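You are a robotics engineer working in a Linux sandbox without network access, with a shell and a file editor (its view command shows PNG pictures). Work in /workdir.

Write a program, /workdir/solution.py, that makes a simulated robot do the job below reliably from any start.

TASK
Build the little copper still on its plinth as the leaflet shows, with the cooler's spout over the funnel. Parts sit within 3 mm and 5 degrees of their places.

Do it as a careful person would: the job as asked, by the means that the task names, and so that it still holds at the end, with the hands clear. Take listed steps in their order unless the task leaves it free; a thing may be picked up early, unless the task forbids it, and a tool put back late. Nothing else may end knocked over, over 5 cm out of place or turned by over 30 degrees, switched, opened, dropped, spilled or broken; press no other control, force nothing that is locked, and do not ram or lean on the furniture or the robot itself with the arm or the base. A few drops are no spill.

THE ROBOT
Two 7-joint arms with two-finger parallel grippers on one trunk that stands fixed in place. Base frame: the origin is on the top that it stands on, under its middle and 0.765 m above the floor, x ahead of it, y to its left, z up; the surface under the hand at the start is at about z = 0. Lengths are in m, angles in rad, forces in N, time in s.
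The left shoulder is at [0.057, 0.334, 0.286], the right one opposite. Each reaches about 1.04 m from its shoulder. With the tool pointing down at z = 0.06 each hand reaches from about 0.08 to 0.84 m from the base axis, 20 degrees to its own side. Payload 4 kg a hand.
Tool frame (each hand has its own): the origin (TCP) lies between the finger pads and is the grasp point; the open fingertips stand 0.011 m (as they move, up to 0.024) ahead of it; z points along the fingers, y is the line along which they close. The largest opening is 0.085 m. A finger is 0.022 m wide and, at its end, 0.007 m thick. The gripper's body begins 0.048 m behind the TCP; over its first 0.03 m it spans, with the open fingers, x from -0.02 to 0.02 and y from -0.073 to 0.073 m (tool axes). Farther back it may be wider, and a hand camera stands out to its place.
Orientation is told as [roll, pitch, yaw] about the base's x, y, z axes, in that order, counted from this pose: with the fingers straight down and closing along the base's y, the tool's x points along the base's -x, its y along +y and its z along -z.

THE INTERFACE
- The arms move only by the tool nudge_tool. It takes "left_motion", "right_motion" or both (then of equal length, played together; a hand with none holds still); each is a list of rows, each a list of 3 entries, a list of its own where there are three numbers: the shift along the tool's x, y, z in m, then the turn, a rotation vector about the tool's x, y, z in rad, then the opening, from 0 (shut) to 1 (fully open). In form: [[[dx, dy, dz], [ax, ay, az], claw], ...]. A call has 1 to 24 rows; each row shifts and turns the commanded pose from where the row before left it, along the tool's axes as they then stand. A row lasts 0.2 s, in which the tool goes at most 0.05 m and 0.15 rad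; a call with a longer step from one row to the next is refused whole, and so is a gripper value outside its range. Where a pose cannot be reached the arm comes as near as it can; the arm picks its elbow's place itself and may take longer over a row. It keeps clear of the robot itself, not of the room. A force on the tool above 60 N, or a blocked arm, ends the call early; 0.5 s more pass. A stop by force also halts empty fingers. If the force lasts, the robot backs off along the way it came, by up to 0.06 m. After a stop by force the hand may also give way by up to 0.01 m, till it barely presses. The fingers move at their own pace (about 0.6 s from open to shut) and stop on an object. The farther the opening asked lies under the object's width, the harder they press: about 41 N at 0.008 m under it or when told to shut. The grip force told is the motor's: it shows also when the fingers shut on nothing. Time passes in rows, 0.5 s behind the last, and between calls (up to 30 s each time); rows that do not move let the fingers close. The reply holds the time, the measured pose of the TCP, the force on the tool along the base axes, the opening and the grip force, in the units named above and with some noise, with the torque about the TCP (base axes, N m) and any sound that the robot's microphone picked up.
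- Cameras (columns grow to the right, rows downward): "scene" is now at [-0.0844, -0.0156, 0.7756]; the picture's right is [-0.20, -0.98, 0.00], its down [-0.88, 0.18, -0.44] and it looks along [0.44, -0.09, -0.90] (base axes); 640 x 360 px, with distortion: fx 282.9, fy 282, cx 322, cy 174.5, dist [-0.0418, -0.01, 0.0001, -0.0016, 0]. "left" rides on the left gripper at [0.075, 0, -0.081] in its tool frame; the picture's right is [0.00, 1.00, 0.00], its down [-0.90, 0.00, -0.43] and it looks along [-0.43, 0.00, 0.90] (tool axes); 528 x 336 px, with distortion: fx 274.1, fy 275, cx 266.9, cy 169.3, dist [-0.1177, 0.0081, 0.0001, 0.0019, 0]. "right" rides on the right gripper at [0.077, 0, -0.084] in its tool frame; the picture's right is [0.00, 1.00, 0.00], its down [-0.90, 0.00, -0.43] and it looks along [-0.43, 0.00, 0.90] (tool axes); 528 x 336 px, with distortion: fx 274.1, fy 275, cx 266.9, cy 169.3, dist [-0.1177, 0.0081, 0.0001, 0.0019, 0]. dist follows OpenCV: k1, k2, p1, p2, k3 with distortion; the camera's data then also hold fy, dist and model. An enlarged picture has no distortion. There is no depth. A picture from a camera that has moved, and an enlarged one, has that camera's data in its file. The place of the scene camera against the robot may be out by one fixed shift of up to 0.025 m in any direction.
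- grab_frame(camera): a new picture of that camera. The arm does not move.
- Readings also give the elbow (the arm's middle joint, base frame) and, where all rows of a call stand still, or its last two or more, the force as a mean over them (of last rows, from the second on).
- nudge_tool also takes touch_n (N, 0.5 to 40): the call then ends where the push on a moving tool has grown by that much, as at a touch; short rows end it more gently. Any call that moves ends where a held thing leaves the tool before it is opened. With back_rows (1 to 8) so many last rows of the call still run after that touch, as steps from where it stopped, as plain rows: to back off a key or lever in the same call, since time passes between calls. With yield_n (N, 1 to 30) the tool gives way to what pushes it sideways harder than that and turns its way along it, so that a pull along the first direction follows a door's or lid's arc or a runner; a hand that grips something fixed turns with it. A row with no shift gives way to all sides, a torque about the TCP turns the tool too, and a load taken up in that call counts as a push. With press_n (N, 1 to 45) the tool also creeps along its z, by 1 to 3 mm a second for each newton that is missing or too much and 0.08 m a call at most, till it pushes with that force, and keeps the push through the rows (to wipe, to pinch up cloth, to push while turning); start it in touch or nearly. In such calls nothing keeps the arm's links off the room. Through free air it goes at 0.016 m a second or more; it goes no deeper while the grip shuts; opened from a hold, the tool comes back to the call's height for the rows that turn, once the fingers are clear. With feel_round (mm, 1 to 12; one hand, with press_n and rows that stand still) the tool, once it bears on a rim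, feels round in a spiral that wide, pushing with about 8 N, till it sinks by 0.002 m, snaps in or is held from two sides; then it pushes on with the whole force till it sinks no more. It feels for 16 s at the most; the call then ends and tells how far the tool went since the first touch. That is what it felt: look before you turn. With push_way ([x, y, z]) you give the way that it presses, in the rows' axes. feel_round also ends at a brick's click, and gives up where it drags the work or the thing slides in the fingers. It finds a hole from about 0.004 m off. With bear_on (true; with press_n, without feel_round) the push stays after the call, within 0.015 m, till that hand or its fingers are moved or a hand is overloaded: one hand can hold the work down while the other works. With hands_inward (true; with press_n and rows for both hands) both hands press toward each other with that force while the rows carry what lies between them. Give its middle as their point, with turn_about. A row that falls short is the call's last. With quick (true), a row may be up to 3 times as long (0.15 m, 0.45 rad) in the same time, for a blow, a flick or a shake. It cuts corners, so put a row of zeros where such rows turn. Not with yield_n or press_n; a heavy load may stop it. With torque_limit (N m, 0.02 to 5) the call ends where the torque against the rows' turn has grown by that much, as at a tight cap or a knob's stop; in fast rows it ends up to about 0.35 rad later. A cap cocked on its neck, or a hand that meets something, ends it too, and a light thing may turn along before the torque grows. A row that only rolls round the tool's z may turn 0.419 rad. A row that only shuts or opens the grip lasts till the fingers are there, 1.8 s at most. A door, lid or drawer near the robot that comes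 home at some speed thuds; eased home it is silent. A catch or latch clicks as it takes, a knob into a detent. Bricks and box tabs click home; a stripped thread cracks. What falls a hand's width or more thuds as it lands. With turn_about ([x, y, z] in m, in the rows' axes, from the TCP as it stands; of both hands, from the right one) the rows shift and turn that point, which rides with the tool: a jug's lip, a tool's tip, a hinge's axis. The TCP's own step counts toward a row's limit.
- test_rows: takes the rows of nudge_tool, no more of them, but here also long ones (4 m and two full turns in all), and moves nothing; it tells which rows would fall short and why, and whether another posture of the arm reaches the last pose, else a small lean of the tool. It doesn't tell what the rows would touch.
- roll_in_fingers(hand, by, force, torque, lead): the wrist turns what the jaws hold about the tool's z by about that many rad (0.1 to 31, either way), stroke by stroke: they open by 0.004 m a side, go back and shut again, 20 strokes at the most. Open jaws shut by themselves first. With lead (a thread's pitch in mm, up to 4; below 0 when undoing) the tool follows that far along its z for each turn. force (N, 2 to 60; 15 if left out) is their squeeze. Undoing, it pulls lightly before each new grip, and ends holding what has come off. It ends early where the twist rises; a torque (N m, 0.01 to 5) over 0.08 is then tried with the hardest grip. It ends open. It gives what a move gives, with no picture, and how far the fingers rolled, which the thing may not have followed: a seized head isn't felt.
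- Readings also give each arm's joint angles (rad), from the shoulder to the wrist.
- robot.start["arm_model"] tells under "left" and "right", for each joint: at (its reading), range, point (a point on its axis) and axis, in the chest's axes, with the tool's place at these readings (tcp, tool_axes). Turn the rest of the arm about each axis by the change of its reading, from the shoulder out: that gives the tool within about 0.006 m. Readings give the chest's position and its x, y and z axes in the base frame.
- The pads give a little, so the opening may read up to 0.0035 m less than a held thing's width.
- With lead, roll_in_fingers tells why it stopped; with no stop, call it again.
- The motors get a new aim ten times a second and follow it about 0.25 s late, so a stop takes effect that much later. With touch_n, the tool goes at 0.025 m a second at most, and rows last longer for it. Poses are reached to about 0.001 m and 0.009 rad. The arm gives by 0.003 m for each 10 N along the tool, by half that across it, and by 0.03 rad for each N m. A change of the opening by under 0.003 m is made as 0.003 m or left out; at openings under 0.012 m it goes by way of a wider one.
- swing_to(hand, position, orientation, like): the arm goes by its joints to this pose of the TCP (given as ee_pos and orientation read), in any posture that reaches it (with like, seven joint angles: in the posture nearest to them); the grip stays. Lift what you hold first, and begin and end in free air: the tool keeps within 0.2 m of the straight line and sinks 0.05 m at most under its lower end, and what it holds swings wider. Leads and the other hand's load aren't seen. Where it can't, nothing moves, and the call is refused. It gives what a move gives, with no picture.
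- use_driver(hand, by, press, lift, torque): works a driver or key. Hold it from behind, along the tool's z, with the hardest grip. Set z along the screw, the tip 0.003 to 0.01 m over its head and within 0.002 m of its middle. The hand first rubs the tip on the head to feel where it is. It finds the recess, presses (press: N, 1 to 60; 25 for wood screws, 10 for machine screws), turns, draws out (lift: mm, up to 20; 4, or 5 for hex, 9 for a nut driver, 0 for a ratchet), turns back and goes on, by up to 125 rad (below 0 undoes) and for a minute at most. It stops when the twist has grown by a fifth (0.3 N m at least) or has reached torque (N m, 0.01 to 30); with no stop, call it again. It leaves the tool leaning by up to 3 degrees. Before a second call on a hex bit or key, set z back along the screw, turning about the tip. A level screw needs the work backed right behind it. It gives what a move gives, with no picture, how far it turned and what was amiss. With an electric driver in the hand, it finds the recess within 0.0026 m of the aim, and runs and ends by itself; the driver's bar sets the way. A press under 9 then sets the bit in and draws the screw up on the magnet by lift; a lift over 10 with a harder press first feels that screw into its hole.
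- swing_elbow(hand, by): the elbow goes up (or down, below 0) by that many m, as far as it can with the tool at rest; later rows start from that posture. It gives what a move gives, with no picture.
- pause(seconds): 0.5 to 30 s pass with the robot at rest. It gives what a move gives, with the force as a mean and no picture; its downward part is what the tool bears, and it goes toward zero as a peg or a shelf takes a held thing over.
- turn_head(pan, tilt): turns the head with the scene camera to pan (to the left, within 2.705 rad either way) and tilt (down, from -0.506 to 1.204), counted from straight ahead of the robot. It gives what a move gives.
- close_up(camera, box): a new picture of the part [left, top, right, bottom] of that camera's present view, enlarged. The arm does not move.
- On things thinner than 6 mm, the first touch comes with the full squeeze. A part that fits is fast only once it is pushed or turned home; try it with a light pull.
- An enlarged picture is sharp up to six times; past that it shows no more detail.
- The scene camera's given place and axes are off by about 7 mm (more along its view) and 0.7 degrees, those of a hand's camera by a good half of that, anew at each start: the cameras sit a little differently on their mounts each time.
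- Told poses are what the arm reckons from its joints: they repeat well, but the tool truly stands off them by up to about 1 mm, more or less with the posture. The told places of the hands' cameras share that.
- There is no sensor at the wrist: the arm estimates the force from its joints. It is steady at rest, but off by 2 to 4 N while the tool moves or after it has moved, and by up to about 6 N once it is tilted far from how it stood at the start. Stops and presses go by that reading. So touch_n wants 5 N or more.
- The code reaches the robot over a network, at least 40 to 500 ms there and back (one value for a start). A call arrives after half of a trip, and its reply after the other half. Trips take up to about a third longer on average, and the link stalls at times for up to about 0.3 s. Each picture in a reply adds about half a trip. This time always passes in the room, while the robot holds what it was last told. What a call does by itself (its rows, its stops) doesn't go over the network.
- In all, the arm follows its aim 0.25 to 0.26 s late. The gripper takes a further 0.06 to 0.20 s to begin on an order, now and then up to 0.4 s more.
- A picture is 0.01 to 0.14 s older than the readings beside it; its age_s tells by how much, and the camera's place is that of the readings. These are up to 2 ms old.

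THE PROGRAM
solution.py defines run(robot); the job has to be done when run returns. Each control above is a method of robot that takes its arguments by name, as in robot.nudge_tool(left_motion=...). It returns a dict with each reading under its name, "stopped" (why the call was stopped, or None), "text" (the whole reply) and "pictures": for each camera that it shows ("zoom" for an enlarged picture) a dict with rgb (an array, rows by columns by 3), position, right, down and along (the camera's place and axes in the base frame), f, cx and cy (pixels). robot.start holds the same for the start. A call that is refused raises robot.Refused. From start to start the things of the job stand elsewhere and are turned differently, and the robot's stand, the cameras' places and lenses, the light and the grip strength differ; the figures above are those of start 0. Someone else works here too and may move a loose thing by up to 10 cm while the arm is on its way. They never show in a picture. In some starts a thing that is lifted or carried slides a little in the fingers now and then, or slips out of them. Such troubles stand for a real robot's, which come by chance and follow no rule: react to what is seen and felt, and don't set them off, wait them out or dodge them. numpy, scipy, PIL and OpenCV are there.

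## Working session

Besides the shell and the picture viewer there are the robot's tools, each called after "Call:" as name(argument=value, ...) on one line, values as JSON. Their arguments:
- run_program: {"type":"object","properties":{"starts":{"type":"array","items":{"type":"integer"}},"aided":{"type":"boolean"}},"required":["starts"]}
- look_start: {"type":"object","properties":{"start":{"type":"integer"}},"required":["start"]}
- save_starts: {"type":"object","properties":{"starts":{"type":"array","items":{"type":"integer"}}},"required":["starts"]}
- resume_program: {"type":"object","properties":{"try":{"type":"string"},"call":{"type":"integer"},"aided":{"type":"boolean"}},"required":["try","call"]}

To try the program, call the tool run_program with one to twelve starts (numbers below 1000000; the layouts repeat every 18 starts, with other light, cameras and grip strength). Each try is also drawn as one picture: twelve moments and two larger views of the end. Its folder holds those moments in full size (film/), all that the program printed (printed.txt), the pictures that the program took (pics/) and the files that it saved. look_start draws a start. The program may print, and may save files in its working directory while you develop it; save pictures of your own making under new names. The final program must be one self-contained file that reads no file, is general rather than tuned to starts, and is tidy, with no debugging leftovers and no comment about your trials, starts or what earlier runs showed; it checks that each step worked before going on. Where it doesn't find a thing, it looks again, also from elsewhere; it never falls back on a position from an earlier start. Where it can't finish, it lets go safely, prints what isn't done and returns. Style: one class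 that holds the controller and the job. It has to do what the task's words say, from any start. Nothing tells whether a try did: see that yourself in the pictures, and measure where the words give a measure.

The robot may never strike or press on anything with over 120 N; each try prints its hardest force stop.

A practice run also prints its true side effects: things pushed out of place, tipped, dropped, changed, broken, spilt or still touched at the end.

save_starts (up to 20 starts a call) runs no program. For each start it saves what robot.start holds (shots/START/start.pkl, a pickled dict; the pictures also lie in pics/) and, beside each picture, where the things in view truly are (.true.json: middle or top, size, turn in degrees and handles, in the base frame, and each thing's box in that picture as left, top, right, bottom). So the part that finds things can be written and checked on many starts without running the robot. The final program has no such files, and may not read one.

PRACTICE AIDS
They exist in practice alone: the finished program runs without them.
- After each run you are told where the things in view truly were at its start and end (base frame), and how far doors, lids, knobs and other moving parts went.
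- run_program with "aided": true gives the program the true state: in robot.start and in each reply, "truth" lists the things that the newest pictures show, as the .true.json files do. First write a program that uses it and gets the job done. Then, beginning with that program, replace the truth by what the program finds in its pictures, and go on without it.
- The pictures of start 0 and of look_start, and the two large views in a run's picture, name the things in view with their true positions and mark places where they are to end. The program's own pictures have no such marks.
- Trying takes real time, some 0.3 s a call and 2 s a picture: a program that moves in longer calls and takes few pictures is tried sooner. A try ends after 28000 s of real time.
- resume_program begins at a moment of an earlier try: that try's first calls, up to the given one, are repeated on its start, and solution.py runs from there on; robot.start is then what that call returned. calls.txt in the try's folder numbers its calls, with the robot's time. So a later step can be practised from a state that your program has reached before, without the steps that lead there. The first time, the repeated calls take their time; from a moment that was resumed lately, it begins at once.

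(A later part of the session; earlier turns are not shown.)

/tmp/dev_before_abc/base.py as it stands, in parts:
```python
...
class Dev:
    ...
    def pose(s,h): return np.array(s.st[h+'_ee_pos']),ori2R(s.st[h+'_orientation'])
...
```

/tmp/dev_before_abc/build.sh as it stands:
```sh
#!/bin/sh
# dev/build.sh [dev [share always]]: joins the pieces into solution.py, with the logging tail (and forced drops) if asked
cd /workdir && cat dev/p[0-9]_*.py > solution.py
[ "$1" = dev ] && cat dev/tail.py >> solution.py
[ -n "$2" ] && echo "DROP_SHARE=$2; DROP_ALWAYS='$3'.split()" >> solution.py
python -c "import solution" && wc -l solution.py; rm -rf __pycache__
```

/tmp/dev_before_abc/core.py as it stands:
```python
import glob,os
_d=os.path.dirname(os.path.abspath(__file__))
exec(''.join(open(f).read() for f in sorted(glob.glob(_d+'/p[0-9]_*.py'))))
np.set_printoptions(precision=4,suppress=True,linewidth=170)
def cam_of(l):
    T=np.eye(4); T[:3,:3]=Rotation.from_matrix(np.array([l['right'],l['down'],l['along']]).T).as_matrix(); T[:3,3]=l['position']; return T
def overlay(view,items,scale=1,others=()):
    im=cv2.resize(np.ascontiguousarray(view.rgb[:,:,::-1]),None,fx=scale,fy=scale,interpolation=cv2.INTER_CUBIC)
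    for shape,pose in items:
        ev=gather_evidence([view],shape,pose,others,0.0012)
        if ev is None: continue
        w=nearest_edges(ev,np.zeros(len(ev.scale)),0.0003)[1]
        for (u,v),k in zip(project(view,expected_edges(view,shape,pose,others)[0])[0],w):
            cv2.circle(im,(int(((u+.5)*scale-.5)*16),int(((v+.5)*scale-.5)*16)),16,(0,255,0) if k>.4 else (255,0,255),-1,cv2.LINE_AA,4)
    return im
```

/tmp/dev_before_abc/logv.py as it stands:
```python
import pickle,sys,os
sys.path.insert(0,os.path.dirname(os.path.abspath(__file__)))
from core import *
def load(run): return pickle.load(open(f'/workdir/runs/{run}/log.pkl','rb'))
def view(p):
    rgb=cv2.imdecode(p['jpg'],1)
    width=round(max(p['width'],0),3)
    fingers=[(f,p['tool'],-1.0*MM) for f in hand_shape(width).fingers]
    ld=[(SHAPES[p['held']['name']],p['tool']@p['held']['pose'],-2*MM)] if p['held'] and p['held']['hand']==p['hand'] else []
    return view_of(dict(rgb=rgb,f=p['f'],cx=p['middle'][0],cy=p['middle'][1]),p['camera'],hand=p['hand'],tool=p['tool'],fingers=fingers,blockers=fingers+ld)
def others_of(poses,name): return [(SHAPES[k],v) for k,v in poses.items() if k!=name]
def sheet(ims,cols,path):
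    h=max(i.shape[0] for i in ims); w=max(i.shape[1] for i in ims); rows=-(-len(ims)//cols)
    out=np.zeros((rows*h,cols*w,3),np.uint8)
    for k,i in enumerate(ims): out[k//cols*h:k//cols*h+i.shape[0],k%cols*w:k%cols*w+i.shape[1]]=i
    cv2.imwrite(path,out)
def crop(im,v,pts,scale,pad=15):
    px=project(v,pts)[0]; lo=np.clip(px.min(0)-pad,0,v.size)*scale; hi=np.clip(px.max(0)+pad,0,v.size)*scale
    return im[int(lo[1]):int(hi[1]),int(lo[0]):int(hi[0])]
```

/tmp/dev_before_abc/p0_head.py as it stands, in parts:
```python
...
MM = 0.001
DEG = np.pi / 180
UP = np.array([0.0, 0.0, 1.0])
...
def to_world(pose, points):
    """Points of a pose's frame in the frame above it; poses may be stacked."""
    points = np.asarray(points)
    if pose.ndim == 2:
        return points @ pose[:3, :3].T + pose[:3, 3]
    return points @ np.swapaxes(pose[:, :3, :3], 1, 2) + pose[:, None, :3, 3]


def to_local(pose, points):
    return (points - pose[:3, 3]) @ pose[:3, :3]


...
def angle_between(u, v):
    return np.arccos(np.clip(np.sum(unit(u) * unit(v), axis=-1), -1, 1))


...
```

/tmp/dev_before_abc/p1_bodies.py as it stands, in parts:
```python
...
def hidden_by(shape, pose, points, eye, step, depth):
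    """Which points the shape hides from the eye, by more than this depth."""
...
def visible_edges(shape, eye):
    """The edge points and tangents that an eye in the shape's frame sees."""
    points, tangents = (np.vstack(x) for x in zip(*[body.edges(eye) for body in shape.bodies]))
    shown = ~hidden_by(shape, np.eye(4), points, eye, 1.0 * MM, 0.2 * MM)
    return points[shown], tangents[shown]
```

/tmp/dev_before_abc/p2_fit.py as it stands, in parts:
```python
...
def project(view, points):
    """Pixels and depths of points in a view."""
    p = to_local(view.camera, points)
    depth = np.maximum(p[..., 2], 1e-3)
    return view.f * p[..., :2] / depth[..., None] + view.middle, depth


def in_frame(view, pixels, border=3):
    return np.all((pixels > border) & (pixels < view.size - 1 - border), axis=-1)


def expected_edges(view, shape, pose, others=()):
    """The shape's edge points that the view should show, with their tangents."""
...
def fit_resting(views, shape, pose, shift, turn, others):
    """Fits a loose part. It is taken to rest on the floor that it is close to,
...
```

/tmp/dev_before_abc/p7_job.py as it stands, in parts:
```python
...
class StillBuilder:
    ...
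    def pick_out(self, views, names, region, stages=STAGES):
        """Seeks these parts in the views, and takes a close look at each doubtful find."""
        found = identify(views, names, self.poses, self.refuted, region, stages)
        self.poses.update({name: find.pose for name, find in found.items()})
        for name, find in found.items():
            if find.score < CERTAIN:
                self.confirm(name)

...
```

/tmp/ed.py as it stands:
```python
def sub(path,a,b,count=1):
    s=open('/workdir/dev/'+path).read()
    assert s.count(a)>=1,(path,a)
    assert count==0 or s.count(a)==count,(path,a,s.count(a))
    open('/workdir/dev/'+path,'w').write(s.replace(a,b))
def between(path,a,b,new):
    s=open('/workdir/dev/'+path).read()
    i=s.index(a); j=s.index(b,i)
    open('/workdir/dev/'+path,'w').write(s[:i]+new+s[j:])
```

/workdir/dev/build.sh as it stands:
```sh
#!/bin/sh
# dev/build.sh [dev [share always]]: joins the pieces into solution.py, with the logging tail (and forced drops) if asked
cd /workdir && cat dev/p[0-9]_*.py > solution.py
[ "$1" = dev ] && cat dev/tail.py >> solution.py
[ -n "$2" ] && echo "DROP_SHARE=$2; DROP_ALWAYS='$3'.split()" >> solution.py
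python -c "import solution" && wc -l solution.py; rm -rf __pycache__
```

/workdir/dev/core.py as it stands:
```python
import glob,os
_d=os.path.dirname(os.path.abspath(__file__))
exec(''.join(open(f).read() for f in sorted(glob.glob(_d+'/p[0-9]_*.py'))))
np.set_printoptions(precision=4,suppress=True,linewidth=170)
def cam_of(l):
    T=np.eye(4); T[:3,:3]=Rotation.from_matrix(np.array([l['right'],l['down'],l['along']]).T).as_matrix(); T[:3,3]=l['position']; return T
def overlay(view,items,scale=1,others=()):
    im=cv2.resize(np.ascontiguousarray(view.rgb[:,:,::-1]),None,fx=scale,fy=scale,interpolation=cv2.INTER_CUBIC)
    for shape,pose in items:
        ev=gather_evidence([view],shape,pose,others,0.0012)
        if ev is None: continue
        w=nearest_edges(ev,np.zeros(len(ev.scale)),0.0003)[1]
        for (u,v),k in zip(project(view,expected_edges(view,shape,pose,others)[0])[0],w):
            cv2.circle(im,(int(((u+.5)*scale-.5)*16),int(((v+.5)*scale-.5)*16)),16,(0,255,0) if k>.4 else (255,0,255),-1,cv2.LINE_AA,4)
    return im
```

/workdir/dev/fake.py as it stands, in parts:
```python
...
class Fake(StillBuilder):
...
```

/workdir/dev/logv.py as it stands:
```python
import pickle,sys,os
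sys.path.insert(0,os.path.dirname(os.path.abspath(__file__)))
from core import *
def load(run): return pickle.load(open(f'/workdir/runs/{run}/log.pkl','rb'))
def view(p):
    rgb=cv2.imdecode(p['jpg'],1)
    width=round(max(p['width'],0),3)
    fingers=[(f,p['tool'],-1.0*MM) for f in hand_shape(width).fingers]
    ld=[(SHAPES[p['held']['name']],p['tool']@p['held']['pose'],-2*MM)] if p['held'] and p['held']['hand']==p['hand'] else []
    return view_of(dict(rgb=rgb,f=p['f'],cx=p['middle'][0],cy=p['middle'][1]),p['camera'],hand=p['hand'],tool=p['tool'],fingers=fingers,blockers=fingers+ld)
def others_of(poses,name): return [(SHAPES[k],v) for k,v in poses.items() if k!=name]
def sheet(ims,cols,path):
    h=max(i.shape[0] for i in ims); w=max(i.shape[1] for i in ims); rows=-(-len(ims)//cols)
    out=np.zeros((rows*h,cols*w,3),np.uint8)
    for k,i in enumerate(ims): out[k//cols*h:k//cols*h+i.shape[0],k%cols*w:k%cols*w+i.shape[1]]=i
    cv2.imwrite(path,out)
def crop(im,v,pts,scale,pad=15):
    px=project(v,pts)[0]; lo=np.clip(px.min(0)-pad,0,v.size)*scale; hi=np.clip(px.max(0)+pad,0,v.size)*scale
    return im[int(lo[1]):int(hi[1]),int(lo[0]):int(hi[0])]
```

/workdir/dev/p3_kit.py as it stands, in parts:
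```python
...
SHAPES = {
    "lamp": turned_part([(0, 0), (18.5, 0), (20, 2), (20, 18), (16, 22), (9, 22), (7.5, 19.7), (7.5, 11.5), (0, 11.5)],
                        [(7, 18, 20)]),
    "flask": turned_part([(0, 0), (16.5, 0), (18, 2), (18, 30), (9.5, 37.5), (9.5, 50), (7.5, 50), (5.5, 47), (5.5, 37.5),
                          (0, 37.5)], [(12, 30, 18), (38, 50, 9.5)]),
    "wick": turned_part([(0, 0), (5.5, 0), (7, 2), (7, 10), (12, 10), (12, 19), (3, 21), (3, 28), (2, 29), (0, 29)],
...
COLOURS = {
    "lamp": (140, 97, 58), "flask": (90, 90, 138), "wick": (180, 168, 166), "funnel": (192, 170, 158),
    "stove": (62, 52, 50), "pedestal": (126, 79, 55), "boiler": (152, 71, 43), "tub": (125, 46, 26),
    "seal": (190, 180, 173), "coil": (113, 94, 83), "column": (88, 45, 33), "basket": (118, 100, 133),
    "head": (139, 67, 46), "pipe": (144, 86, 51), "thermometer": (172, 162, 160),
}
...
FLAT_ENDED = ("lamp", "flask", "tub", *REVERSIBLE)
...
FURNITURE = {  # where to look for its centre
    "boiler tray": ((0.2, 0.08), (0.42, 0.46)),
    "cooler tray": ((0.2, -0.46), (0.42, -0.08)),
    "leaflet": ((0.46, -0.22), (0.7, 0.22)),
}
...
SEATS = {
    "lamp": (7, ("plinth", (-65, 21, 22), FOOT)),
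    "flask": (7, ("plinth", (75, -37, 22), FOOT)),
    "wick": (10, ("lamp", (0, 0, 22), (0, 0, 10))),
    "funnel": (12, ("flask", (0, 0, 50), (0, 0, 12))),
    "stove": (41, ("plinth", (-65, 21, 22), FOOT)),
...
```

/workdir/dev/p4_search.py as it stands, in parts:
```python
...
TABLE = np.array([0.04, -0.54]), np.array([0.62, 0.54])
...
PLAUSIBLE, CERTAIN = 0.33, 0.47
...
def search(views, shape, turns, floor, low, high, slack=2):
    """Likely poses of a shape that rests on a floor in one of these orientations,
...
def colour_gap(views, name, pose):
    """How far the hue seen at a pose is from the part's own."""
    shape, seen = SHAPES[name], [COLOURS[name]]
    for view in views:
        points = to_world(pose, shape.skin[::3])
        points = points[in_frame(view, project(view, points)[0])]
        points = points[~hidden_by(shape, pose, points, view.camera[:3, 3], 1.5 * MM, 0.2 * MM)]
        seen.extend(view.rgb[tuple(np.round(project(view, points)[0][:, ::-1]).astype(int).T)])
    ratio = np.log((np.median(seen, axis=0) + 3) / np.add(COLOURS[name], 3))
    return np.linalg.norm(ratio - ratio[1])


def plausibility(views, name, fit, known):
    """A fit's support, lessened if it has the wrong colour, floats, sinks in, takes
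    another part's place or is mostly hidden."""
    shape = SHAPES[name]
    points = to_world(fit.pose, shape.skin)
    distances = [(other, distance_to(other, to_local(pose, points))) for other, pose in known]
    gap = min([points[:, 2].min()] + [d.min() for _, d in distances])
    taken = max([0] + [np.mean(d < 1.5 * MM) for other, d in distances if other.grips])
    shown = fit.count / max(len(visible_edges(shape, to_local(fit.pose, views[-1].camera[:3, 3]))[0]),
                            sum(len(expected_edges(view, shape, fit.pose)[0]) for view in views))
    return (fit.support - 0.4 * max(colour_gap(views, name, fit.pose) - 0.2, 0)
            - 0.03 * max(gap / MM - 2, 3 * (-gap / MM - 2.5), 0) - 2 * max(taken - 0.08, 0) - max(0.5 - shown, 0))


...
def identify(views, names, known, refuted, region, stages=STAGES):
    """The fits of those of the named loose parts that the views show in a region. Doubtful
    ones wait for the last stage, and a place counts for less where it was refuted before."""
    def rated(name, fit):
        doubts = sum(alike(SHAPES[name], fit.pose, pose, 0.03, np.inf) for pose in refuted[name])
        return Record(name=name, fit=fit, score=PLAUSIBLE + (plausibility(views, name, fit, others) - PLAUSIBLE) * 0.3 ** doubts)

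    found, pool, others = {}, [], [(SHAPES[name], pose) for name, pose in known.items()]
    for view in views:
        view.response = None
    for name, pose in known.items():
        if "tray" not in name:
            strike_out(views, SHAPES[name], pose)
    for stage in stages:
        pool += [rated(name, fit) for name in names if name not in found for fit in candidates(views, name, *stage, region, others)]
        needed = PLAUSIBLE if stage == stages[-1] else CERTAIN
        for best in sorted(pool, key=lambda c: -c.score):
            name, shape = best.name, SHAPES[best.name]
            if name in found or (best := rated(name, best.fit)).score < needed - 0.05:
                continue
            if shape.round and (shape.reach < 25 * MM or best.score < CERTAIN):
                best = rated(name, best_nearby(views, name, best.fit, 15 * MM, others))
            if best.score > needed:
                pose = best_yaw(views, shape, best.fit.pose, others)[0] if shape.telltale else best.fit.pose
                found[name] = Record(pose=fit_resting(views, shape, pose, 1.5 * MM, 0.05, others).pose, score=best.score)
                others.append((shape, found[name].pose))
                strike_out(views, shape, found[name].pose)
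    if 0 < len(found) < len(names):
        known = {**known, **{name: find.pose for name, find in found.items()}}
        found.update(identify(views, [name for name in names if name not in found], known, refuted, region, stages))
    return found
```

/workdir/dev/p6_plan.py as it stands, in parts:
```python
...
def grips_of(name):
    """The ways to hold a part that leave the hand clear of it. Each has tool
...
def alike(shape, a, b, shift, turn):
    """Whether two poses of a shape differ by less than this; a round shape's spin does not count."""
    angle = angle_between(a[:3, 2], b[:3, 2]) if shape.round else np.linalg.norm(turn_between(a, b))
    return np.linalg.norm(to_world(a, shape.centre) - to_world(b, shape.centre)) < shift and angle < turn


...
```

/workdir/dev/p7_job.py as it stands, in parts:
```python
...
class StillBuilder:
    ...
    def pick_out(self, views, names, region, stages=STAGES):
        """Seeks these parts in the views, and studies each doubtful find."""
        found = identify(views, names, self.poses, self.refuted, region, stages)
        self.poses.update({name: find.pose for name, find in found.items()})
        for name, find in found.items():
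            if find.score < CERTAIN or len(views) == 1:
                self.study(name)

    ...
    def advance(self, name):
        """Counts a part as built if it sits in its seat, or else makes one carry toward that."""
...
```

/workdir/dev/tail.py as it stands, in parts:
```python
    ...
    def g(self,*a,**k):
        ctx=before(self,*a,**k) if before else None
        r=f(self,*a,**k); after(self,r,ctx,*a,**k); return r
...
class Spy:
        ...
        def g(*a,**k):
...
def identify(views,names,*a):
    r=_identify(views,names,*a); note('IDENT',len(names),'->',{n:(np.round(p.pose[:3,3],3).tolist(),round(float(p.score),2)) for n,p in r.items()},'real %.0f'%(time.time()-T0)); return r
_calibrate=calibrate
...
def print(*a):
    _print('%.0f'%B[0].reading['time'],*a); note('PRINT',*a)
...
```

```bash
cd /workdir; export OMP_NUM_THREADS=1 OPENBLAS_NUM_THREADS=1; grep -E "IDENT" runs/020_start14/log.txt | head -3 | cut -c1-900; cat > /tmp/fl2.py <<'EOF'
import sys; sys.path.insert(0,'/workdir/dev')
from logv import *
import core
from collections import defaultdict
run,name=sys.argv[1:3]
L=load(run)
views=[view({**p,'camera':p['tool']@L['mount'][p['hand']]}) for p in L['pics'][:14]]
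first=next(p for p in L['pics'] if len(p['poses'])>=4)
known={k:first['poses'][k] for k in ('plinth',*FURNITURE)}
print(L['pics'][19]['truth'][name])
pl=core.plausibility
def spy(views,n,fit,oth):
    r=pl(views,n,fit,oth)
    if n==name and r>0.2: print(n,len(oth),to_world(fit.pose,SHAPES[n].centre),'%.0f'%(angle_between(fit.pose[:3,2],UP)/DEG),'%.2f %.2f'%(fit.support,r),fit.count,'col %.2f'%colour_gap(views,n,fit.pose))
    return r
core.plausibility=spy
f=core.identify(views,list(SEATS),known,defaultdict(list),TABLE)
print(f[name])
P=f[name].pose
ims=[crop(overlay(v,[(SHAPES[name],P)],2),v,to_world(P,SHAPES[name].skin),2,25) for v in views if len(expected_edges(v,SHAPES[name],P)[0])>5]
sheet(ims,4,'/tmp/a.png')
EOF
python /tmp/fl2.py 020_start14 stove
```

```text
 125.8 c52 IDENT 15 -> {'thermometer': ([0.331, 0.297, 0.008], 0.73), 'funnel': ([0.188, -0.269, 0.008], 0.7), 'wick': ([0.261, 0.286, 0.008], 0.66), 'lamp': ([0.23, 0.216, 0.008], 0.65), 'seal': ([0.296, 0.37, 0.008], 0.61), 'column': ([0.337, 0.2, 0.008], 0.6), 'tub': ([0.328, -0.35, 0.008], 0.59), 'head': ([0.337, -0.258, 0.008], 0.56), 'coil': ([0.256, -0.219, 0.007], 0.56), 'flask': ([0.162, -0.174, 0.008], 0.55), 'pipe': ([0.412, -0.28, 0.008], 0.55), 'boiler': ([0.452, 0.351, 0.008], 0.54), 'basket': ([0.418, 0.236, 0.008], 0.48), 'stove': ([0.197, 0.369, 0.008], 0.46), 'pedestal': ([0.18, -0.384, 0.018], 0.52)} real 380
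 301.8 c122 IDENT 1 -> {'coil': ([0.266, -0.27, 0.007], 0.54)} real 540
{'name': 'still stove', 'centre': [0.198, 0.369, 0.035], 'size': [0.058, 0.058, 0.053], 'yaw': 120.0, 'tilt': 0, 'foot_top_z': [0.008, 0.061]}
stove 4 [0.1971 0.3696 0.0339] 0 0.46 0.46 1713 col 0.06
stove 17 [0.1971 0.3696 0.0339] 0 0.46 0.46 1713 col 0.06
stove 17 [0.1971 0.3696 0.0339] 0 0.46 0.46 1713 col 0.06
stove 17 [0.1972 0.3696 0.0341] 0 0.46 0.46 1711 col 0.06
stove 17 [0.1972 0.3696 0.0341] 0 0.46 0.46 1711 col 0.06
stove 17 [0.1971 0.3696 0.0339] 0 0.46 0.46 1713 col 0.06
stove 17 [0.1631 0.5165 0.0428] 61 0.50 0.32 695 col 0.46
stove 17 [0.1863 0.0859 0.0381] 76 0.53 0.49 524 col 0.30
stove 17 [0.1861 0.0557 0.0369] 76 0.51 0.48 496 col 0.29
stove 18 [0.1863 0.0859 0.0381] 76 0.53 0.49 524 col 0.30
namespace(pose=array([[-0.2411,  0.0045, -0.9705,  0.2112],
       [-0.0001, -1.    , -0.0047,  0.0854],
       [-0.9705, -0.0011,  0.2411,  0.0281],
       [ 0.    ,  0.    ,  0.    ,  1.    ]]), score=np.float64(0.4859700212980128))
```

View /tmp/a.png

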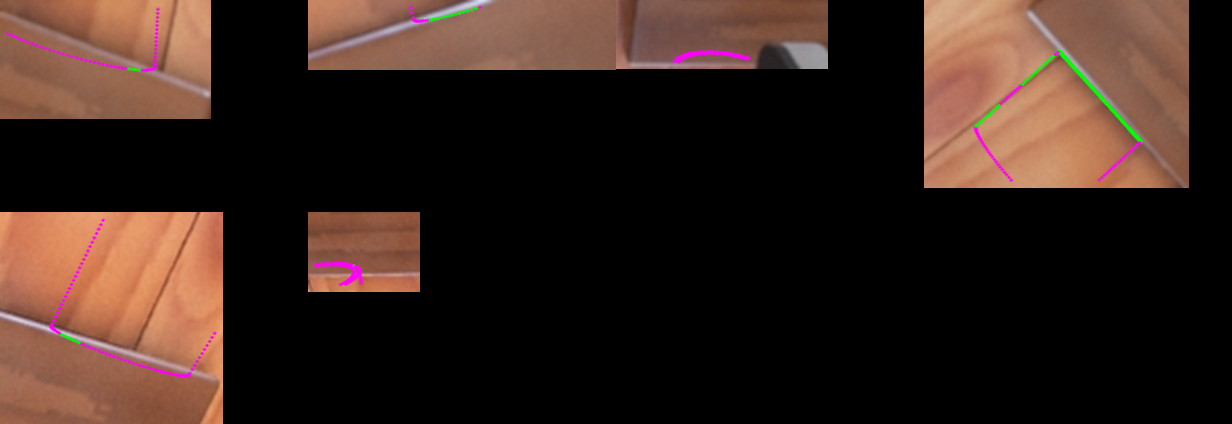

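```bash
cd /workdir; export OMP_NUM_THREADS=1 OPENBLAS_NUM_THREADS=1; cat > /tmp/col.py <<'EOF'
import sys,re; sys.path.insert(0,'/workdir/dev')
from logv import *
from collections import defaultdict
def ratio(views,name,pose):
    shape, seen = SHAPES[name], [COLOURS[name]]
    for view in views:
        points = to_world(pose, shape.skin[::3])
        points = points[in_frame(view, project(view, points)[0])]
        points = points[~hidden_by(shape, pose, points, view.camera[:3, 3], 1.5 * MM, 0.2 * MM)]
        seen.extend(view.rgb[tuple(np.round(project(view, points)[0][:, ::-1]).astype(int).T)])
    return np.log((np.median(seen, axis=0) + 3) / np.add(COLOURS[name], 3))
T=defaultdict(list); C=defaultdict(list); W=[]; N=defaultdict(list)
for run in sys.argv[1:]:
    L=load(run)
    views=[view({**p,'camera':p['tool']@L['mount'][p['hand']]}) for p in L['pics'][:14]]
    full=next(p for p in L['pics'] if len(p['poses'])==19)['poses']
    for n in SEATS:
        T[n].append(ratio(views,n,full[n]))
        S=SHAPES[n]; N[n].append(sum(len(expected_edges(v,S,full[n],others_of(full,n))[0]) for v in views)/len(visible_edges(S,to_local(full[n],views[-1].camera[:3,3]))[0]))
    lines=open(f'/workdir/runs/{run}/log.txt').read().split('\n')
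    for a,b in zip(lines,lines[1:]):
        if (m:=re.search(r'look \w #(\d+)',a)) and (k:=re.search(r' loose (\w+) sup ([\d.]+)',b)) and float(k.group(2))>0.48:
            name=k.group(1); p=L['pics'][int(m.group(1))]
            if name in p['poses']: C[name].append(ratio([view(p)],name,p['poses'][name]))
for n in SEATS:
    t=np.array(T[n]); c=np.array(C[n]); h=lambda r:np.linalg.norm(r-r[:,1:2],axis=1)
    print('%-11s tour bright %.2f..%.2f hue max %.2f views %.1f..%.1f| close bright %.2f..%.2f hue p90 %.2f max %.2f'%(n,t[:,1].min(),t[:,1].max(),h(t).max(),min(N[n]),max(N[n]),c[:,1].min(),c[:,1].max(),np.percentile(h(c),90),h(c).max()))
EOF
python /tmp/col.py 021_start0 021_start1 021_start2 018_start4 019_start6 020_start7 021_start8 018_start9 021_start11 021_start12 019_start13 020_start14 020_start15 019_start16 019_start17 020_start5 019_start3
```

```text
lamp        tour bright -0.33..0.31 hue max 0.29 views 2.7..6.9| close bright -0.41..0.07 hue p90 0.28 max 0.39
flask       tour bright -0.20..0.14 hue max 0.22 views 2.6..6.0| close bright -0.37..0.39 hue p90 0.25 max 0.36
wick        tour bright -0.16..0.25 hue max 0.11 views 3.1..4.6| close bright -0.35..0.26 hue p90 0.13 max 0.22
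funnel      tour bright -0.24..0.19 hue max 0.16 views 2.9..6.8| close bright -0.29..0.15 hue p90 0.14 max 0.21
stove       tour bright -0.29..0.26 hue max 0.12 views 3.4..4.9| close bright -0.59..0.17 hue p90 0.14 max 0.24
pedestal    tour bright -0.28..0.16 hue max 0.17 views 2.4..6.0| close bright -0.40..0.24 hue p90 0.16 max 0.25
boiler      tour bright -0.10..0.31 hue max 0.16 views 3.3..4.3| close bright -0.19..0.24 hue p90 0.28 max 0.38
tub         tour bright -0.46..0.31 hue max 0.35 views 4.1..5.6| close bright -0.35..0.27 hue p90 0.36 max 0.47
seal        tour bright -0.17..0.28 hue max 0.14 views 5.3..6.8| close bright -0.20..0.22 hue p90 0.06 max 0.10
coil        tour bright -0.27..0.35 hue max 0.12 views 3.1..5.7| close bright -0.24..0.26 hue p90 0.12 max 0.15
column      tour bright -0.34..0.36 hue max 0.28 views 3.9..7.1| close bright -0.26..1.29 hue p90 0.41 max 0.44
basket      tour bright -0.32..0.18 hue max 0.16 views 4.8..7.2| close bright -0.25..0.23 hue p90 0.18 max 0.23
head        tour bright -0.32..0.29 hue max 0.14 views 2.1..6.5| close bright -0.21..0.32 hue p90 0.19 max 0.22
pipe        tour bright -0.35..0.23 hue max 0.16 views 2.9..5.2| close bright -0.28..0.29 hue p90 0.19 max 0.47
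thermometer tour bright -0.23..0.27 hue max 0.11 views 3.1..5.2| close bright -0.29..0.41 hue p90 0.20 max 0.36
```

```bash
cd /workdir; export OMP_NUM_THREADS=1 OPENBLAS_NUM_THREADS=1; cat > /tmp/e4.py <<'EOF'
import sys; sys.path.insert(0,'/tmp')
from ed import *
sub('p4_search.py','''    """How far the hue seen at a pose is from the part's own."""''','''    """How far the colour seen at a pose is from the part's own; its brightness may vary widely."""''')
sub('p4_search.py','''    return np.linalg.norm(ratio - ratio[1])
''','''    return np.linalg.norm(np.r_[ratio - ratio[1], np.clip(abs(ratio[1]) - 0.5, 0, 0.5)])
''')
sub('p4_search.py','''def plausibility(views, name, fit, known):''','''def times_seen(views, shape, fit):
    """How many full views of a shape a fit rests on."""
    return fit.count / len(visible_edges(shape, to_local(fit.pose, views[-1].camera[:3, 3]))[0])


def plausibility(views, name, fit, known):''')
sub('p4_search.py','''    shown = fit.count / max(len(visible_edges(shape, to_local(fit.pose, views[-1].camera[:3, 3]))[0]),
                            sum(len(expected_edges(view, shape, fit.pose)[0]) for view in views))
''','''    shown = min(times_seen(views, shape, fit), fit.count / (1 + sum(len(expected_edges(view, shape, fit.pose)[0]) for view in views)))
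''')
sub('p4_search.py','''                found[name] = Record(pose=fit_resting(views, shape, pose, 1.5 * MM, 0.05, others).pose, score=best.score)
''','''                found[name] = Record(pose=fit_resting(views, shape, pose, 1.5 * MM, 0.05, others).pose, score=best.score,
                                     sure=best.score > CERTAIN and times_seen(views, shape, best.fit) > 2.4)
''')
sub('p7_job.py','            if find.score < CERTAIN or len(views) == 1:\n','            if not find.sure:\n')
sub('tail.py',"round(float(p.score),2))","round(float(p.score),2),*'?'*int(not p.sure))")
EOF
python /tmp/e4.py; dev/build.sh dev
(timeout 570 python /tmp/idt.py 020_start14 020_start12 019_start6 019_start17 > /tmp/i1.txt 2>&1 & ROUND=1 timeout 570 python dev/fake.py 021_start0 021_start11 020_start12 020_start5 > /tmp/i2.txt 2>&1; wait); cat /tmp/i1.txt /tmp/i2.txt
```

```text
1903 solution.py
020_start14 70s lamp 0.65 flas 0.55 wick 0.66 funn 0.70 stov 0.48 !e312/t76 pede 0.52 boil 0.54 tub 0.59 seal 0.61 coil 0.56 colu 0.60 bask 0.48 head 0.56 pipe 0.55 ther 0.73
020_start12 184s lamp 0.71 flas 0.46 wick 0.72 funn 0.59 stov 0.56 pede 0.56 boil 0.61 tub 0.56 seal 0.72 coil 0.46 colu 0.74 bask 0.65 head 0.52 pipe 0.44 ther 0.77
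019_start6 112s lamp 0.58 flas 0.45 wick 0.65 funn 0.62 stov 0.60 pede 0.60 boil 0.51 tub 0.51 seal 0.64 coil 0.41 colu 0.70 bask 0.60 head 0.54 pipe 0.48 ther 0.78
019_start17 116s lamp 0.70 flas 0.50 wick 0.75 funn 0.57 stov 0.71 pede 0.55 boil 0.64 tub 0.47 seal 0.77 coil 0.41 colu 0.68 bask 0.63 head 0.49 pipe 0.47 ther 0.69
021_start0
The still is built.
   lampR2 flasL1 wickR4 funnR1 stovL1 pedeR1 boilL0 tubR0 sealL4 coilR1 coluL0 baskL1 headR0 pipeR0 therL1 | unwinds 0 room 0.08 64s
021_start11
The still is built.
   lampR2 flasL1 wickR3 funnL1 stovL1 pedeR0 boilL0 tubR1 sealL4 coilR0 coluL0 baskL1 headR0 pipeR0 therL1 | unwinds 0 room 0.12 26s
020_start12
The still is built.
   lampR2 flasR1 stovL1 wickR18 wickR12 wickR8 wickR5 funnR1 stovL0 pedeL1 boilL0 tubR0 sealL4 coilR1 coluL0 baskL1 headR0 pipeR0 therL1 | unwinds 0 room 0.05 47s
020_start5
The still is built.
   lampR2 flasR1 wickR3 funnR9 funnR1 stovL1 pedeR2 boilL0 tubR0 sealL4 coilL1 coluL0 baskL1 headR0 pipeR0 therL1 | unwinds 0 room 0.12 29s
```

```bash
cd /workdir; export OMP_NUM_THREADS=1 OPENBLAS_NUM_THREADS=1; cat > /tmp/e5.py <<'EOF'
import sys; sys.path.insert(0,'/tmp')
from ed import *
sub('p4_search.py','''score=best.score,
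                                     sure=best.score > CERTAIN and times_seen(views, shape, best.fit) > 2.4)
''','''score=best.score)
''')
between('p4_search.py','    """The fits of those of the named loose','    found, pool, others =','''    """The fits of those of the named loose parts that the views show in a region. A place counts
    for less if few views show it or if it was refuted before; doubtful ones wait for the last stage."""
    def rated(name, fit):
        doubts = sum(alike(SHAPES[name], fit.pose, pose, 0.03, np.inf) for pose in refuted[name])
        trust = 0.3 ** doubts * min(times_seen(views, SHAPES[name], fit) / 3, 1)
        score = plausibility(views, name, fit, others)
        return Record(name=name, fit=fit, score=min(score, PLAUSIBLE + trust * (score - PLAUSIBLE)))

''')
sub('p7_job.py','            if not find.sure:\n','            if find.score < CERTAIN:\n')
sub('tail.py',"round(float(p.score),2),*'?'*int(not p.sure))","round(float(p.score),2))")
EOF
python /tmp/e5.py; dev/build.sh dev
(timeout 570 python /tmp/idt.py 020_start14 018_start3 021_start2 > /tmp/i1.txt 2>&1 & timeout 570 python dev/fallen.py 021_start0 flask lamp stove seal column > /tmp/i2.txt 2>&1; wait); cat /tmp/i1.txt /tmp/i2.txt
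```

```text
1904 solution.py
020_start14 89s lamp 0.65 flas 0.52 wick 0.66 funn 0.70 stov 0.46 pede 0.52 boil 0.54 tub 0.59 seal 0.61 coil 0.56 colu 0.60 bask 0.48 head 0.56 pipe 0.55 ther 0.73
018_start3 78s lamp 0.67 flas 0.69 wick 0.61 funn 0.79 stov 0.55 pede 0.60 boil 0.67 tub 0.65 seal 0.70 coil 0.51 colu 0.68 bask 0.64 head 0.68 pipe 0.51 ther 0.62
021_start2 125s lamp 0.58 flas 0.52 wick 0.68 funn 0.65 stov 0.48 pede 0.61 boil 0.49 tub 0.61 seal 0.61 coil 0.44 colu 0.61 bask 0.54 head 0.59 pipe 0.53 ther 0.72
flask 90 L6+L2 | R4 | L4+L2 | L3 | L4+L2 23s
flask 180 R6+R3 | R6+R3 | R6+R3 | R6+R3 | R6+R3 16s
lamp 90 L5+L1 | R6+R5 | L5+L1 | L5+L1 | R7+R1 20s
lamp 180 L11+L6+L5 | R11+R6+R5+R1 | R11+R6+R5+R1 | R11+R6+R5+R1 | L11+L6+L5 36s
stove 90 L2 | L2 | L2 | L2 | L2 6s
seal 0 L4 | R4 | L4 | L4 | L4 5s
seal 90 L5+(tips)+L3 | R6+(tips)+L3 | L5+(tips)+L3 | L7+(tips)+L3 | L5+(tips)+L3 23s
column 90 L2 | L2 | L2 | R2 | L3 11s
```

```bash
cd /workdir; export OMP_NUM_THREADS=1 OPENBLAS_NUM_THREADS=1; cat > /tmp/f12.py <<'EOF'
import sys; sys.path.insert(0,'/workdir/dev')
from fake import *
L=load('021_start12'); p=L['pics'][-1]; poses=dict(L['poses']); print(p['built'],poses['flask'][:3,3],poses['flask'][:3,2],poses['plinth'][:3,3])
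b=Fake(L,poses); b.built=list(p['built'])
for _ in range(5):
    try: b.advance('flask')
    except RuntimeError as e: print(e); break
    if 'flask' in b.built: break
print(b.log)
for n in FLAT_ENDED: print(n,[(round(g.width*1000),int(np.isfinite(g.cost).sum())) for g in grips_of(n)[-2:]])
EOF
python /tmp/f12.py; dev/build.sh dev 0.25 'pipe thermometer'
```

```text
['lamp'] [ 0.1808 -0.1378  0.0181] [ 0.0573  0.9984 -0.0019] [ 0.2689  0.015  -0.    ]
['flasL5', 'flasL2']
lamp [(22, 24), (22, 24)]
flask [(50, 24), (50, 24)]
tub [(67, 21), (67, 21)]
stove [(53, 24), (53, 24)]
seal [(9, 24), (9, 24)]
column [(46, 24), (46, 24)]
1905 solution.py
```

```bash
cd /workdir; tail -2 solution.py; python -c "import solution"; rm -rf __pycache__
```

```text
    open('log.txt','w').write('\n'.join(LOG)+'\n'); pickle.dump(dict(pics=PICS,mount=b.mount,told=b.told_mount,poses=b.poses),open('log.pkl','wb'))
DROP_SHARE=0.25; DROP_ALWAYS='pipe thermometer'.split()
```

Call:
run_program(starts=[0,1,3,9,12,14], aided=true)

```text
start 0: the program ran to its end; ended at 1837 s after 824 calls; force stops 0; side effects: none; picture: runs/022_start0/film.png
truly, at the start (base frame, m): copper still plinth middle [0.284, 0.018, 0.015], turned -90.0 degrees; spirit lamp middle [0.205, 0.21, 0.019], turned -91.0 degrees; wick holder middle [0.178, 0.275, 0.023], turned -150.0 degrees; still stove middle [0.197, 0.354, 0.035], turned -48.0 degrees; still boiler middle [0.428, 0.383, 0.046], turned -51.0 degrees; still seal ring middle [0.298, 0.357, 0.013], turned -91.0 degrees; still column middle [0.296, 0.223, 0.031], turned 93.0 degrees; lavender basket middle [0.369, 0.21, 0.034], turned 48.0 degrees; still head middle [0.353, -0.252, 0.038], turned -97.0 degrees; lavender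 water flask middle [0.167, -0.247, 0.033], turned 78.0 degrees; tiny enamel funnel middle [0.306, -0.161, 0.015], turned 137.0 degrees; cooler pedestal middle [0.194, -0.347, 0.048], turned -91.0 degrees; little cooler tub middle [0.314, -0.354, 0.042], turned -76.0 degrees; cooling coil middle [0.254, -0.258, 0.045], turned 172.0 degrees; swan neck pipe middle [0.414, -0.279, 0.051], turned -91.0 degrees; still thermometer middle [0.46, 0.282, 0.012], turned -93.0 degrees
truly, at the end (base frame, m): copper still plinth middle [0.283, 0.018, 0.015], turned -90.0 degrees; still stove middle [0.304, 0.083, 0.049], turned -62.0 degrees; still boiler middle [0.304, 0.083, 0.106], turned -51.0 degrees; still seal ring middle [0.303, 0.082, 0.13], turned -90.0 degrees; still column middle [0.304, 0.082, 0.157], turned 93.0 degrees; lavender basket middle [0.303, 0.082, 0.169], turned 48.0 degrees; still head middle [0.304, 0.082, 0.203], turned -94.0 degrees; lavender water flask middle [0.247, -0.058, 0.047], turned 80.0 degrees; tiny enamel funnel middle [0.248, -0.058, 0.075], turned 137.0 degrees; cooler pedestal middle [0.306, -0.057, 0.062], turned -92.0 degrees; little cooler tub middle [0.289, -0.058, 0.128], turned -90.0 degrees; cooling coil middle [0.305, -0.059, 0.143], turned -90.0 degrees; swan neck pipe middle [0.304, 0.011, 0.212], turned -90.0 degrees; still thermometer middle [0.304, 0.08, 0.251], turned -70.0 degrees
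231 the lamp slipped out of the fingers
631 the pedestal slipped out of the fingers
1047 the coil slipped out of the fingers
1437 the pipe slipped out of the fingers
1636 the thermometer slipped out of the fingers
1837 The still is built.
built 15 sim 1837 real 2501

start 1: the program ran to its end; ended at 2246 s after 1020 calls; force stops 0; side effects: none; picture: runs/022_start1/film.png
truly, at the start (base frame, m): copper still plinth middle [0.281, -0.007, 0.015], turned -88.0 degrees; spirit lamp middle [0.205, 0.21, 0.019], turned -91.0 degrees; wick holder middle [0.25, 0.3, 0.023], turned 175.0 degrees; still stove middle [0.208, 0.359, 0.035], turned -91.0 degrees; still boiler middle [0.45, 0.312, 0.046], turned -31.0 degrees; still seal ring middle [0.309, 0.396, 0.012], turned 21.0 degrees; still column middle [0.297, 0.209, 0.031], turned -91.0 degrees; lavender basket middle [0.395, 0.215, 0.034], turned -91.0 degrees; still head middle [0.354, -0.224, 0.038], turned 85.0 degrees; lavender water flask middle [0.263, -0.209, 0.033], turned 100.0 degrees; tiny enamel funnel middle [0.151, -0.262, 0.015], turned 23.0 degrees; cooler pedestal middle [0.194, -0.347, 0.048], turned -91.0 degrees; little cooler tub middle [0.312, -0.381, 0.042], turned 47.0 degrees; cooling coil middle [0.271, -0.272, 0.045], turned -91.0 degrees; swan neck pipe middle [0.414, -0.279, 0.051], turned -91.0 degrees; still thermometer middle [0.294, 0.268, 0.02], turned -14.0 degrees
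truly, at the end (base frame, m): copper still plinth middle [0.281, -0.007, 0.015], turned -88.0 degrees; still stove middle [0.301, 0.058, 0.049], turned -104.0 degrees; still boiler middle [0.302, 0.058, 0.106], turned -29.0 degrees; still seal ring middle [0.302, 0.057, 0.13], turned -7.0 degrees; still column middle [0.302, 0.057, 0.157], turned -90.0 degrees; lavender basket middle [0.301, 0.056, 0.169], turned -90.0 degrees; still head middle [0.427, -0.082, 0.023], turned -174.0 degrees; lavender water flask middle [0.248, -0.083, 0.047], turned 98.0 degrees; tiny enamel funnel middle [0.248, -0.084, 0.075], turned 25.0 degrees; cooler pedestal middle [0.305, -0.081, 0.062], turned -90.0 degrees; little cooler tub middle [0.289, -0.083, 0.129], turned -88.0 degrees; cooling coil middle [0.306, -0.083, 0.143], turned -89.0 degrees; swan neck pipe middle [0.411, -0.281, 0.052], turned -98.0 degrees; still thermometer middle [0.294, 0.268, 0.02], turned -14.0 degrees
179 the lamp slipped out of the fingers
335 the flask slipped out of the fingers
574 the stove slipped out of the fingers
1035 the coil slipped out of the fingers
1291 the head slipped out of the fingers
1431 no grip can take the head
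1533 no grip can take the head
1641 no grip can take the head
1773 the pipe slipped out of the fingers
2005 the pipe is not where it was
2238 the pipe is not where it was
2246 Not built in: head, pipe, thermometer
built 12 sim 2246 real 3013

start 3: the program ran to its end; ended at 2641 s after 1212 calls; force stops 0; side effects: none; picture: runs/022_start3/film.png
truly, at the start (base frame, m): copper still plinth middle [0.275, -0.046, 0.015], turned -91.0 degrees; spirit lamp middle [0.218, 0.126, 0.019], turned -145.0 degrees; wick holder middle [0.194, 0.213, 0.023], turned 149.0 degrees; still stove middle [0.202, 0.357, 0.033], turned -142.0 degrees; still boiler middle [0.449, 0.297, 0.046], turned 10.0 degrees; still seal ring middle [0.297, 0.307, 0.013], turned -91.0 degrees; still column middle [0.297, 0.159, 0.031], turned -91.0 degrees; lavender basket middle [0.367, 0.191, 0.034], turned -96.0 degrees; still head middle [0.237, -0.241, 0.038], turned 68.0 degrees; lavender water flask middle [0.121, -0.24, 0.018], turned -87.0 degrees; tiny enamel funnel middle [0.189, -0.319, 0.023], turned -91.0 degrees; cooler pedestal middle [0.205, -0.475, 0.022], turned -9.0 degrees; little cooler tub middle [0.352, -0.314, 0.042], turned -3.0 degrees; cooling coil middle [0.271, -0.322, 0.045], turned -91.0 degrees; swan neck pipe middle [0.414, -0.329, 0.051], turned -91.0 degrees; still thermometer middle [0.172, 0.271, 0.02], turned -57.0 degrees
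truly, at the end (base frame, m): copper still plinth middle [0.275, -0.046, 0.015], turned -91.0 degrees; spirit lamp middle [0.299, 0.019, 0.033], turned -174.0 degrees; still stove middle [0.298, 0.018, 0.049], turned -165.0 degrees; still boiler middle [0.299, 0.018, 0.106], turned 9.0 degrees; still seal ring middle [0.3, 0.018, 0.13], turned -92.0 degrees; still column middle [0.299, 0.017, 0.157], turned -92.0 degrees; lavender basket middle [0.3, 0.016, 0.169], turned -118.0 degrees; still head middle [0.3, 0.017, 0.203], turned 67.0 degrees; lavender water flask middle [0.237, -0.121, 0.047], turned 154.0 degrees; tiny enamel funnel middle [0.237, -0.122, 0.075], turned -96.0 degrees; cooler pedestal middle [0.296, -0.121, 0.062], turned -177.0 degrees; little cooler tub middle [0.28, -0.121, 0.129], turned -91.0 degrees; cooling coil middle [0.297, -0.122, 0.143], turned -91.0 degrees; swan neck pipe middle [0.299, -0.053, 0.212], turned -91.0 degrees; still thermometer middle [0.558, 0.266, 0.013], turned 136.0 degrees
172 the lamp slipped out of the fingers
508 the stove does not come free
973 the basket slipped out of the fingers
1183 the pipe slipped out of the fingers
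1342 the thermometer slipped out of the fingers
1476 no grip can take the thermometer
1571 no grip can take the thermometer
1668 no grip can take the thermometer
1900 the thermometer is not where it was
2264 the thermometer is not found
2635 the thermometer is not found
2641 Not built in: thermometer
built 14 sim 2641 real 3476

start 9: the program ran to its end; ended at 1567 s after 779 calls; force stops 0; side effects: none; picture: runs/022_start9/film.png
truly, at the start (base frame, m): copper still plinth middle [0.275, -0.096, 0.015], turned -91.0 degrees; spirit lamp middle [0.378, 0.232, 0.019], turned -27.0 degrees; wick holder middle [0.215, 0.177, 0.023], turned -84.0 degrees; still stove middle [0.182, 0.246, 0.035], turned -79.0 degrees; still boiler middle [0.471, 0.289, 0.042], turned -168.0 degrees; still seal ring middle [0.293, 0.272, 0.013], turned -102.0 degrees; still column middle [0.349, 0.094, 0.031], turned -67.0 degrees; lavender basket middle [0.415, 0.134, 0.034], turned -84.0 degrees; still head middle [0.331, -0.304, 0.038], turned -91.0 degrees; lavender water flask middle [0.218, -0.295, 0.033], turned 72.0 degrees; tiny enamel funnel middle [0.157, -0.249, 0.011], turned -58.0 degrees; little cooler tub middle [0.296, -0.466, 0.042], turned 0.0 degrees; cooling coil middle [0.271, -0.372, 0.045], turned -91.0 degrees; swan neck pipe middle [0.414, -0.379, 0.051], turned -91.0 degrees; still thermometer middle [0.289, 0.186, 0.02], turned -84.0 degrees; little copper still leaflet middle [0.59, -0.064, 0.133], turned -83.0 degrees
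truly, at the end (base frame, m): copper still plinth middle [0.275, -0.096, 0.015], turned -91.0 degrees; spirit lamp middle [0.299, -0.032, 0.033], turned -28.0 degrees; still stove middle [0.299, -0.032, 0.049], turned -79.0 degrees; still boiler middle [0.299, -0.033, 0.106], turned -172.0 degrees; still seal ring middle [0.299, -0.033, 0.13], turned -103.0 degrees; still column middle [0.299, -0.033, 0.157], turned -68.0 degrees; lavender basket middle [0.299, -0.034, 0.169], turned -82.0 degrees; still head middle [0.3, -0.033, 0.203], turned -97.0 degrees; lavender water flask middle [0.238, -0.171, 0.047], turned 70.0 degrees; tiny enamel funnel middle [0.239, -0.171, 0.075], turned -58.0 degrees; cooler pedestal middle [0.296, -0.172, 0.062], turned 2.0 degrees; little cooler tub middle [0.28, -0.172, 0.128], turned -92.0 degrees; cooling coil middle [0.297, -0.172, 0.143], turned -92.0 degrees; swan neck pipe middle [0.299, -0.103, 0.212], turned -91.0 degrees; still thermometer middle [0.301, -0.034, 0.251], turned 24.0 degrees; right little copper still parts board middle [0.299, -0.377, 0.035], turned -91.0 degrees
339 the funnel slipped out of the fingers
750 the seal slipped out of the fingers
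997 the coil slipped out of the fingers
1384 the thermometer slipped out of the fingers
1567 The still is built.
built 15 sim 1567 real 2291

start 12: the program ran to its end; ended at 2174 s after 1070 calls; force stops 0; side effects: none; picture: runs/022_start12/film.png
truly, at the start (base frame, m): copper still plinth middle [0.268, 0.015, 0.015], turned -87.0 degrees; spirit lamp middle [0.205, 0.21, 0.019], turned -91.0 degrees; wick holder middle [0.137, 0.311, 0.012], turned -46.0 degrees; still stove middle [0.179, 0.381, 0.033], turned -156.0 degrees; still boiler middle [0.466, 0.341, 0.043], turned -63.0 degrees; still seal ring middle [0.297, 0.357, 0.013], turned -91.0 degrees; still column middle [0.297, 0.209, 0.031], turned -91.0 degrees; lavender basket middle [0.395, 0.215, 0.034], turned -91.0 degrees; still head middle [0.31, -0.188, 0.038], turned 53.0 degrees; lavender water flask middle [0.171, -0.171, 0.033], turned -69.0 degrees; tiny enamel funnel middle [0.374, -0.271, 0.023], turned 176.0 degrees; cooler pedestal middle [0.202, -0.298, 0.048], turned -80.0 degrees; little cooler tub middle [0.314, -0.353, 0.042], turned -76.0 degrees; cooling coil middle [0.271, -0.272, 0.045], turned -91.0 degrees; swan neck pipe middle [0.414, -0.279, 0.051], turned -91.0 degrees; still thermometer middle [0.32, 0.273, 0.02], turned -144.0 degrees
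truly, at the end (base frame, m): copper still plinth middle [0.268, 0.015, 0.015], turned -87.0 degrees; still stove middle [0.286, 0.081, 0.049], turned -135.0 degrees; still boiler middle [0.286, 0.081, 0.106], turned -62.0 degrees; still seal ring middle [0.287, 0.081, 0.13], turned -90.0 degrees; still column middle [0.287, 0.081, 0.157], turned -88.0 degrees; lavender basket middle [0.287, 0.081, 0.169], turned -88.0 degrees; still head middle [0.287, 0.082, 0.203], turned 57.0 degrees; lavender water flask middle [0.237, -0.062, 0.047], turned -64.0 degrees; tiny enamel funnel middle [0.237, -0.061, 0.075], turned 174.0 degrees; cooler pedestal middle [0.294, -0.058, 0.062], turned -47.0 degrees; little cooler tub middle [0.279, -0.059, 0.129], turned -87.0 degrees; cooling coil middle [0.296, -0.057, 0.143], turned -87.0 degrees; swan neck pipe middle [0.292, 0.012, 0.212], turned -86.0 degrees; still thermometer middle [0.288, 0.082, 0.251], turned -169.0 degrees
249 the lamp slipped out of the fingers
466 the stove slipped out of the fingers
963 the tub slipped out of the fingers
1160 the seal slipped out of the fingers
1371 the coil slipped out of the fingers
1790 the pipe slipped out of the fingers
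1999 the thermometer slipped out of the fingers
2174 The still is built.
built 15 sim 2174 real 3196

start 14: the program ran to its end; ended at 2219 s after 1017 calls; force stops 0; side effects: none; picture: runs/022_start14/film.png
truly, at the start (base frame, m): copper still plinth middle [0.281, 0.01, 0.015], turned -90.0 degrees; spirit lamp middle [0.231, 0.215, 0.019], turned -87.0 degrees; wick holder middle [0.262, 0.286, 0.023], turned -111.0 degrees; still stove middle [0.198, 0.369, 0.035], turned 120.0 degrees; still boiler middle [0.453, 0.351, 0.046], turned -155.0 degrees; still seal ring middle [0.297, 0.37, 0.013], turned 14.0 degrees; still column middle [0.338, 0.2, 0.031], turned 48.0 degrees; lavender basket middle [0.419, 0.236, 0.034], turned -87.0 degrees; still head middle [0.339, -0.258, 0.038], turned -2.0 degrees; lavender water flask middle [0.163, -0.174, 0.033], turned -37.0 degrees; tiny enamel funnel middle [0.189, -0.269, 0.023], turned -91.0 degrees; cooler pedestal middle [0.182, -0.424, 0.022], turned 0.0 degrees; little cooler tub middle [0.314, -0.353, 0.042], turned -76.0 degrees; cooling coil middle [0.258, -0.219, 0.045], turned 9.0 degrees; swan neck pipe middle [0.414, -0.279, 0.051], turned -91.0 degrees; still thermometer middle [0.332, 0.297, 0.02], turned -77.0 degrees
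truly, at the end (base frame, m): copper still plinth middle [0.281, 0.01, 0.015], turned -90.0 degrees; still stove middle [0.302, 0.075, 0.049], turned 135.0 degrees; still boiler middle [0.301, 0.076, 0.106], turned -155.0 degrees; still seal ring middle [0.301, 0.076, 0.13], turned 14.0 degrees; still column middle [0.301, 0.076, 0.157], turned 48.0 degrees; lavender basket middle [0.3, 0.077, 0.169], turned -87.0 degrees; still head middle [0.3, 0.076, 0.203], turned 0.0 degrees; lavender water flask middle [0.245, -0.065, 0.047], turned -47.0 degrees; tiny enamel funnel middle [0.245, -0.065, 0.075], turned -75.0 degrees; cooler pedestal middle [0.303, -0.065, 0.062], turned -131.0 degrees; little cooler tub middle [0.286, -0.066, 0.129], turned -90.0 degrees; cooling coil middle [0.302, -0.064, 0.143], turned -88.0 degrees; swan neck pipe middle [0.301, 0.006, 0.212], turned -89.0 degrees; still thermometer middle [0.299, 0.076, 0.251], turned -46.0 degrees
219 the lamp slipped out of the fingers
462 the flask slipped out of the fingers
742 the funnel slipped out of the fingers
1092 the tub slipped out of the fingers
1549 the head slipped out of the fingers
1749 the pipe slipped out of the fingers
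2046 the thermometer slipped out of the fingers
2219 The still is built.
built 15 sim 2219 real 3082
```

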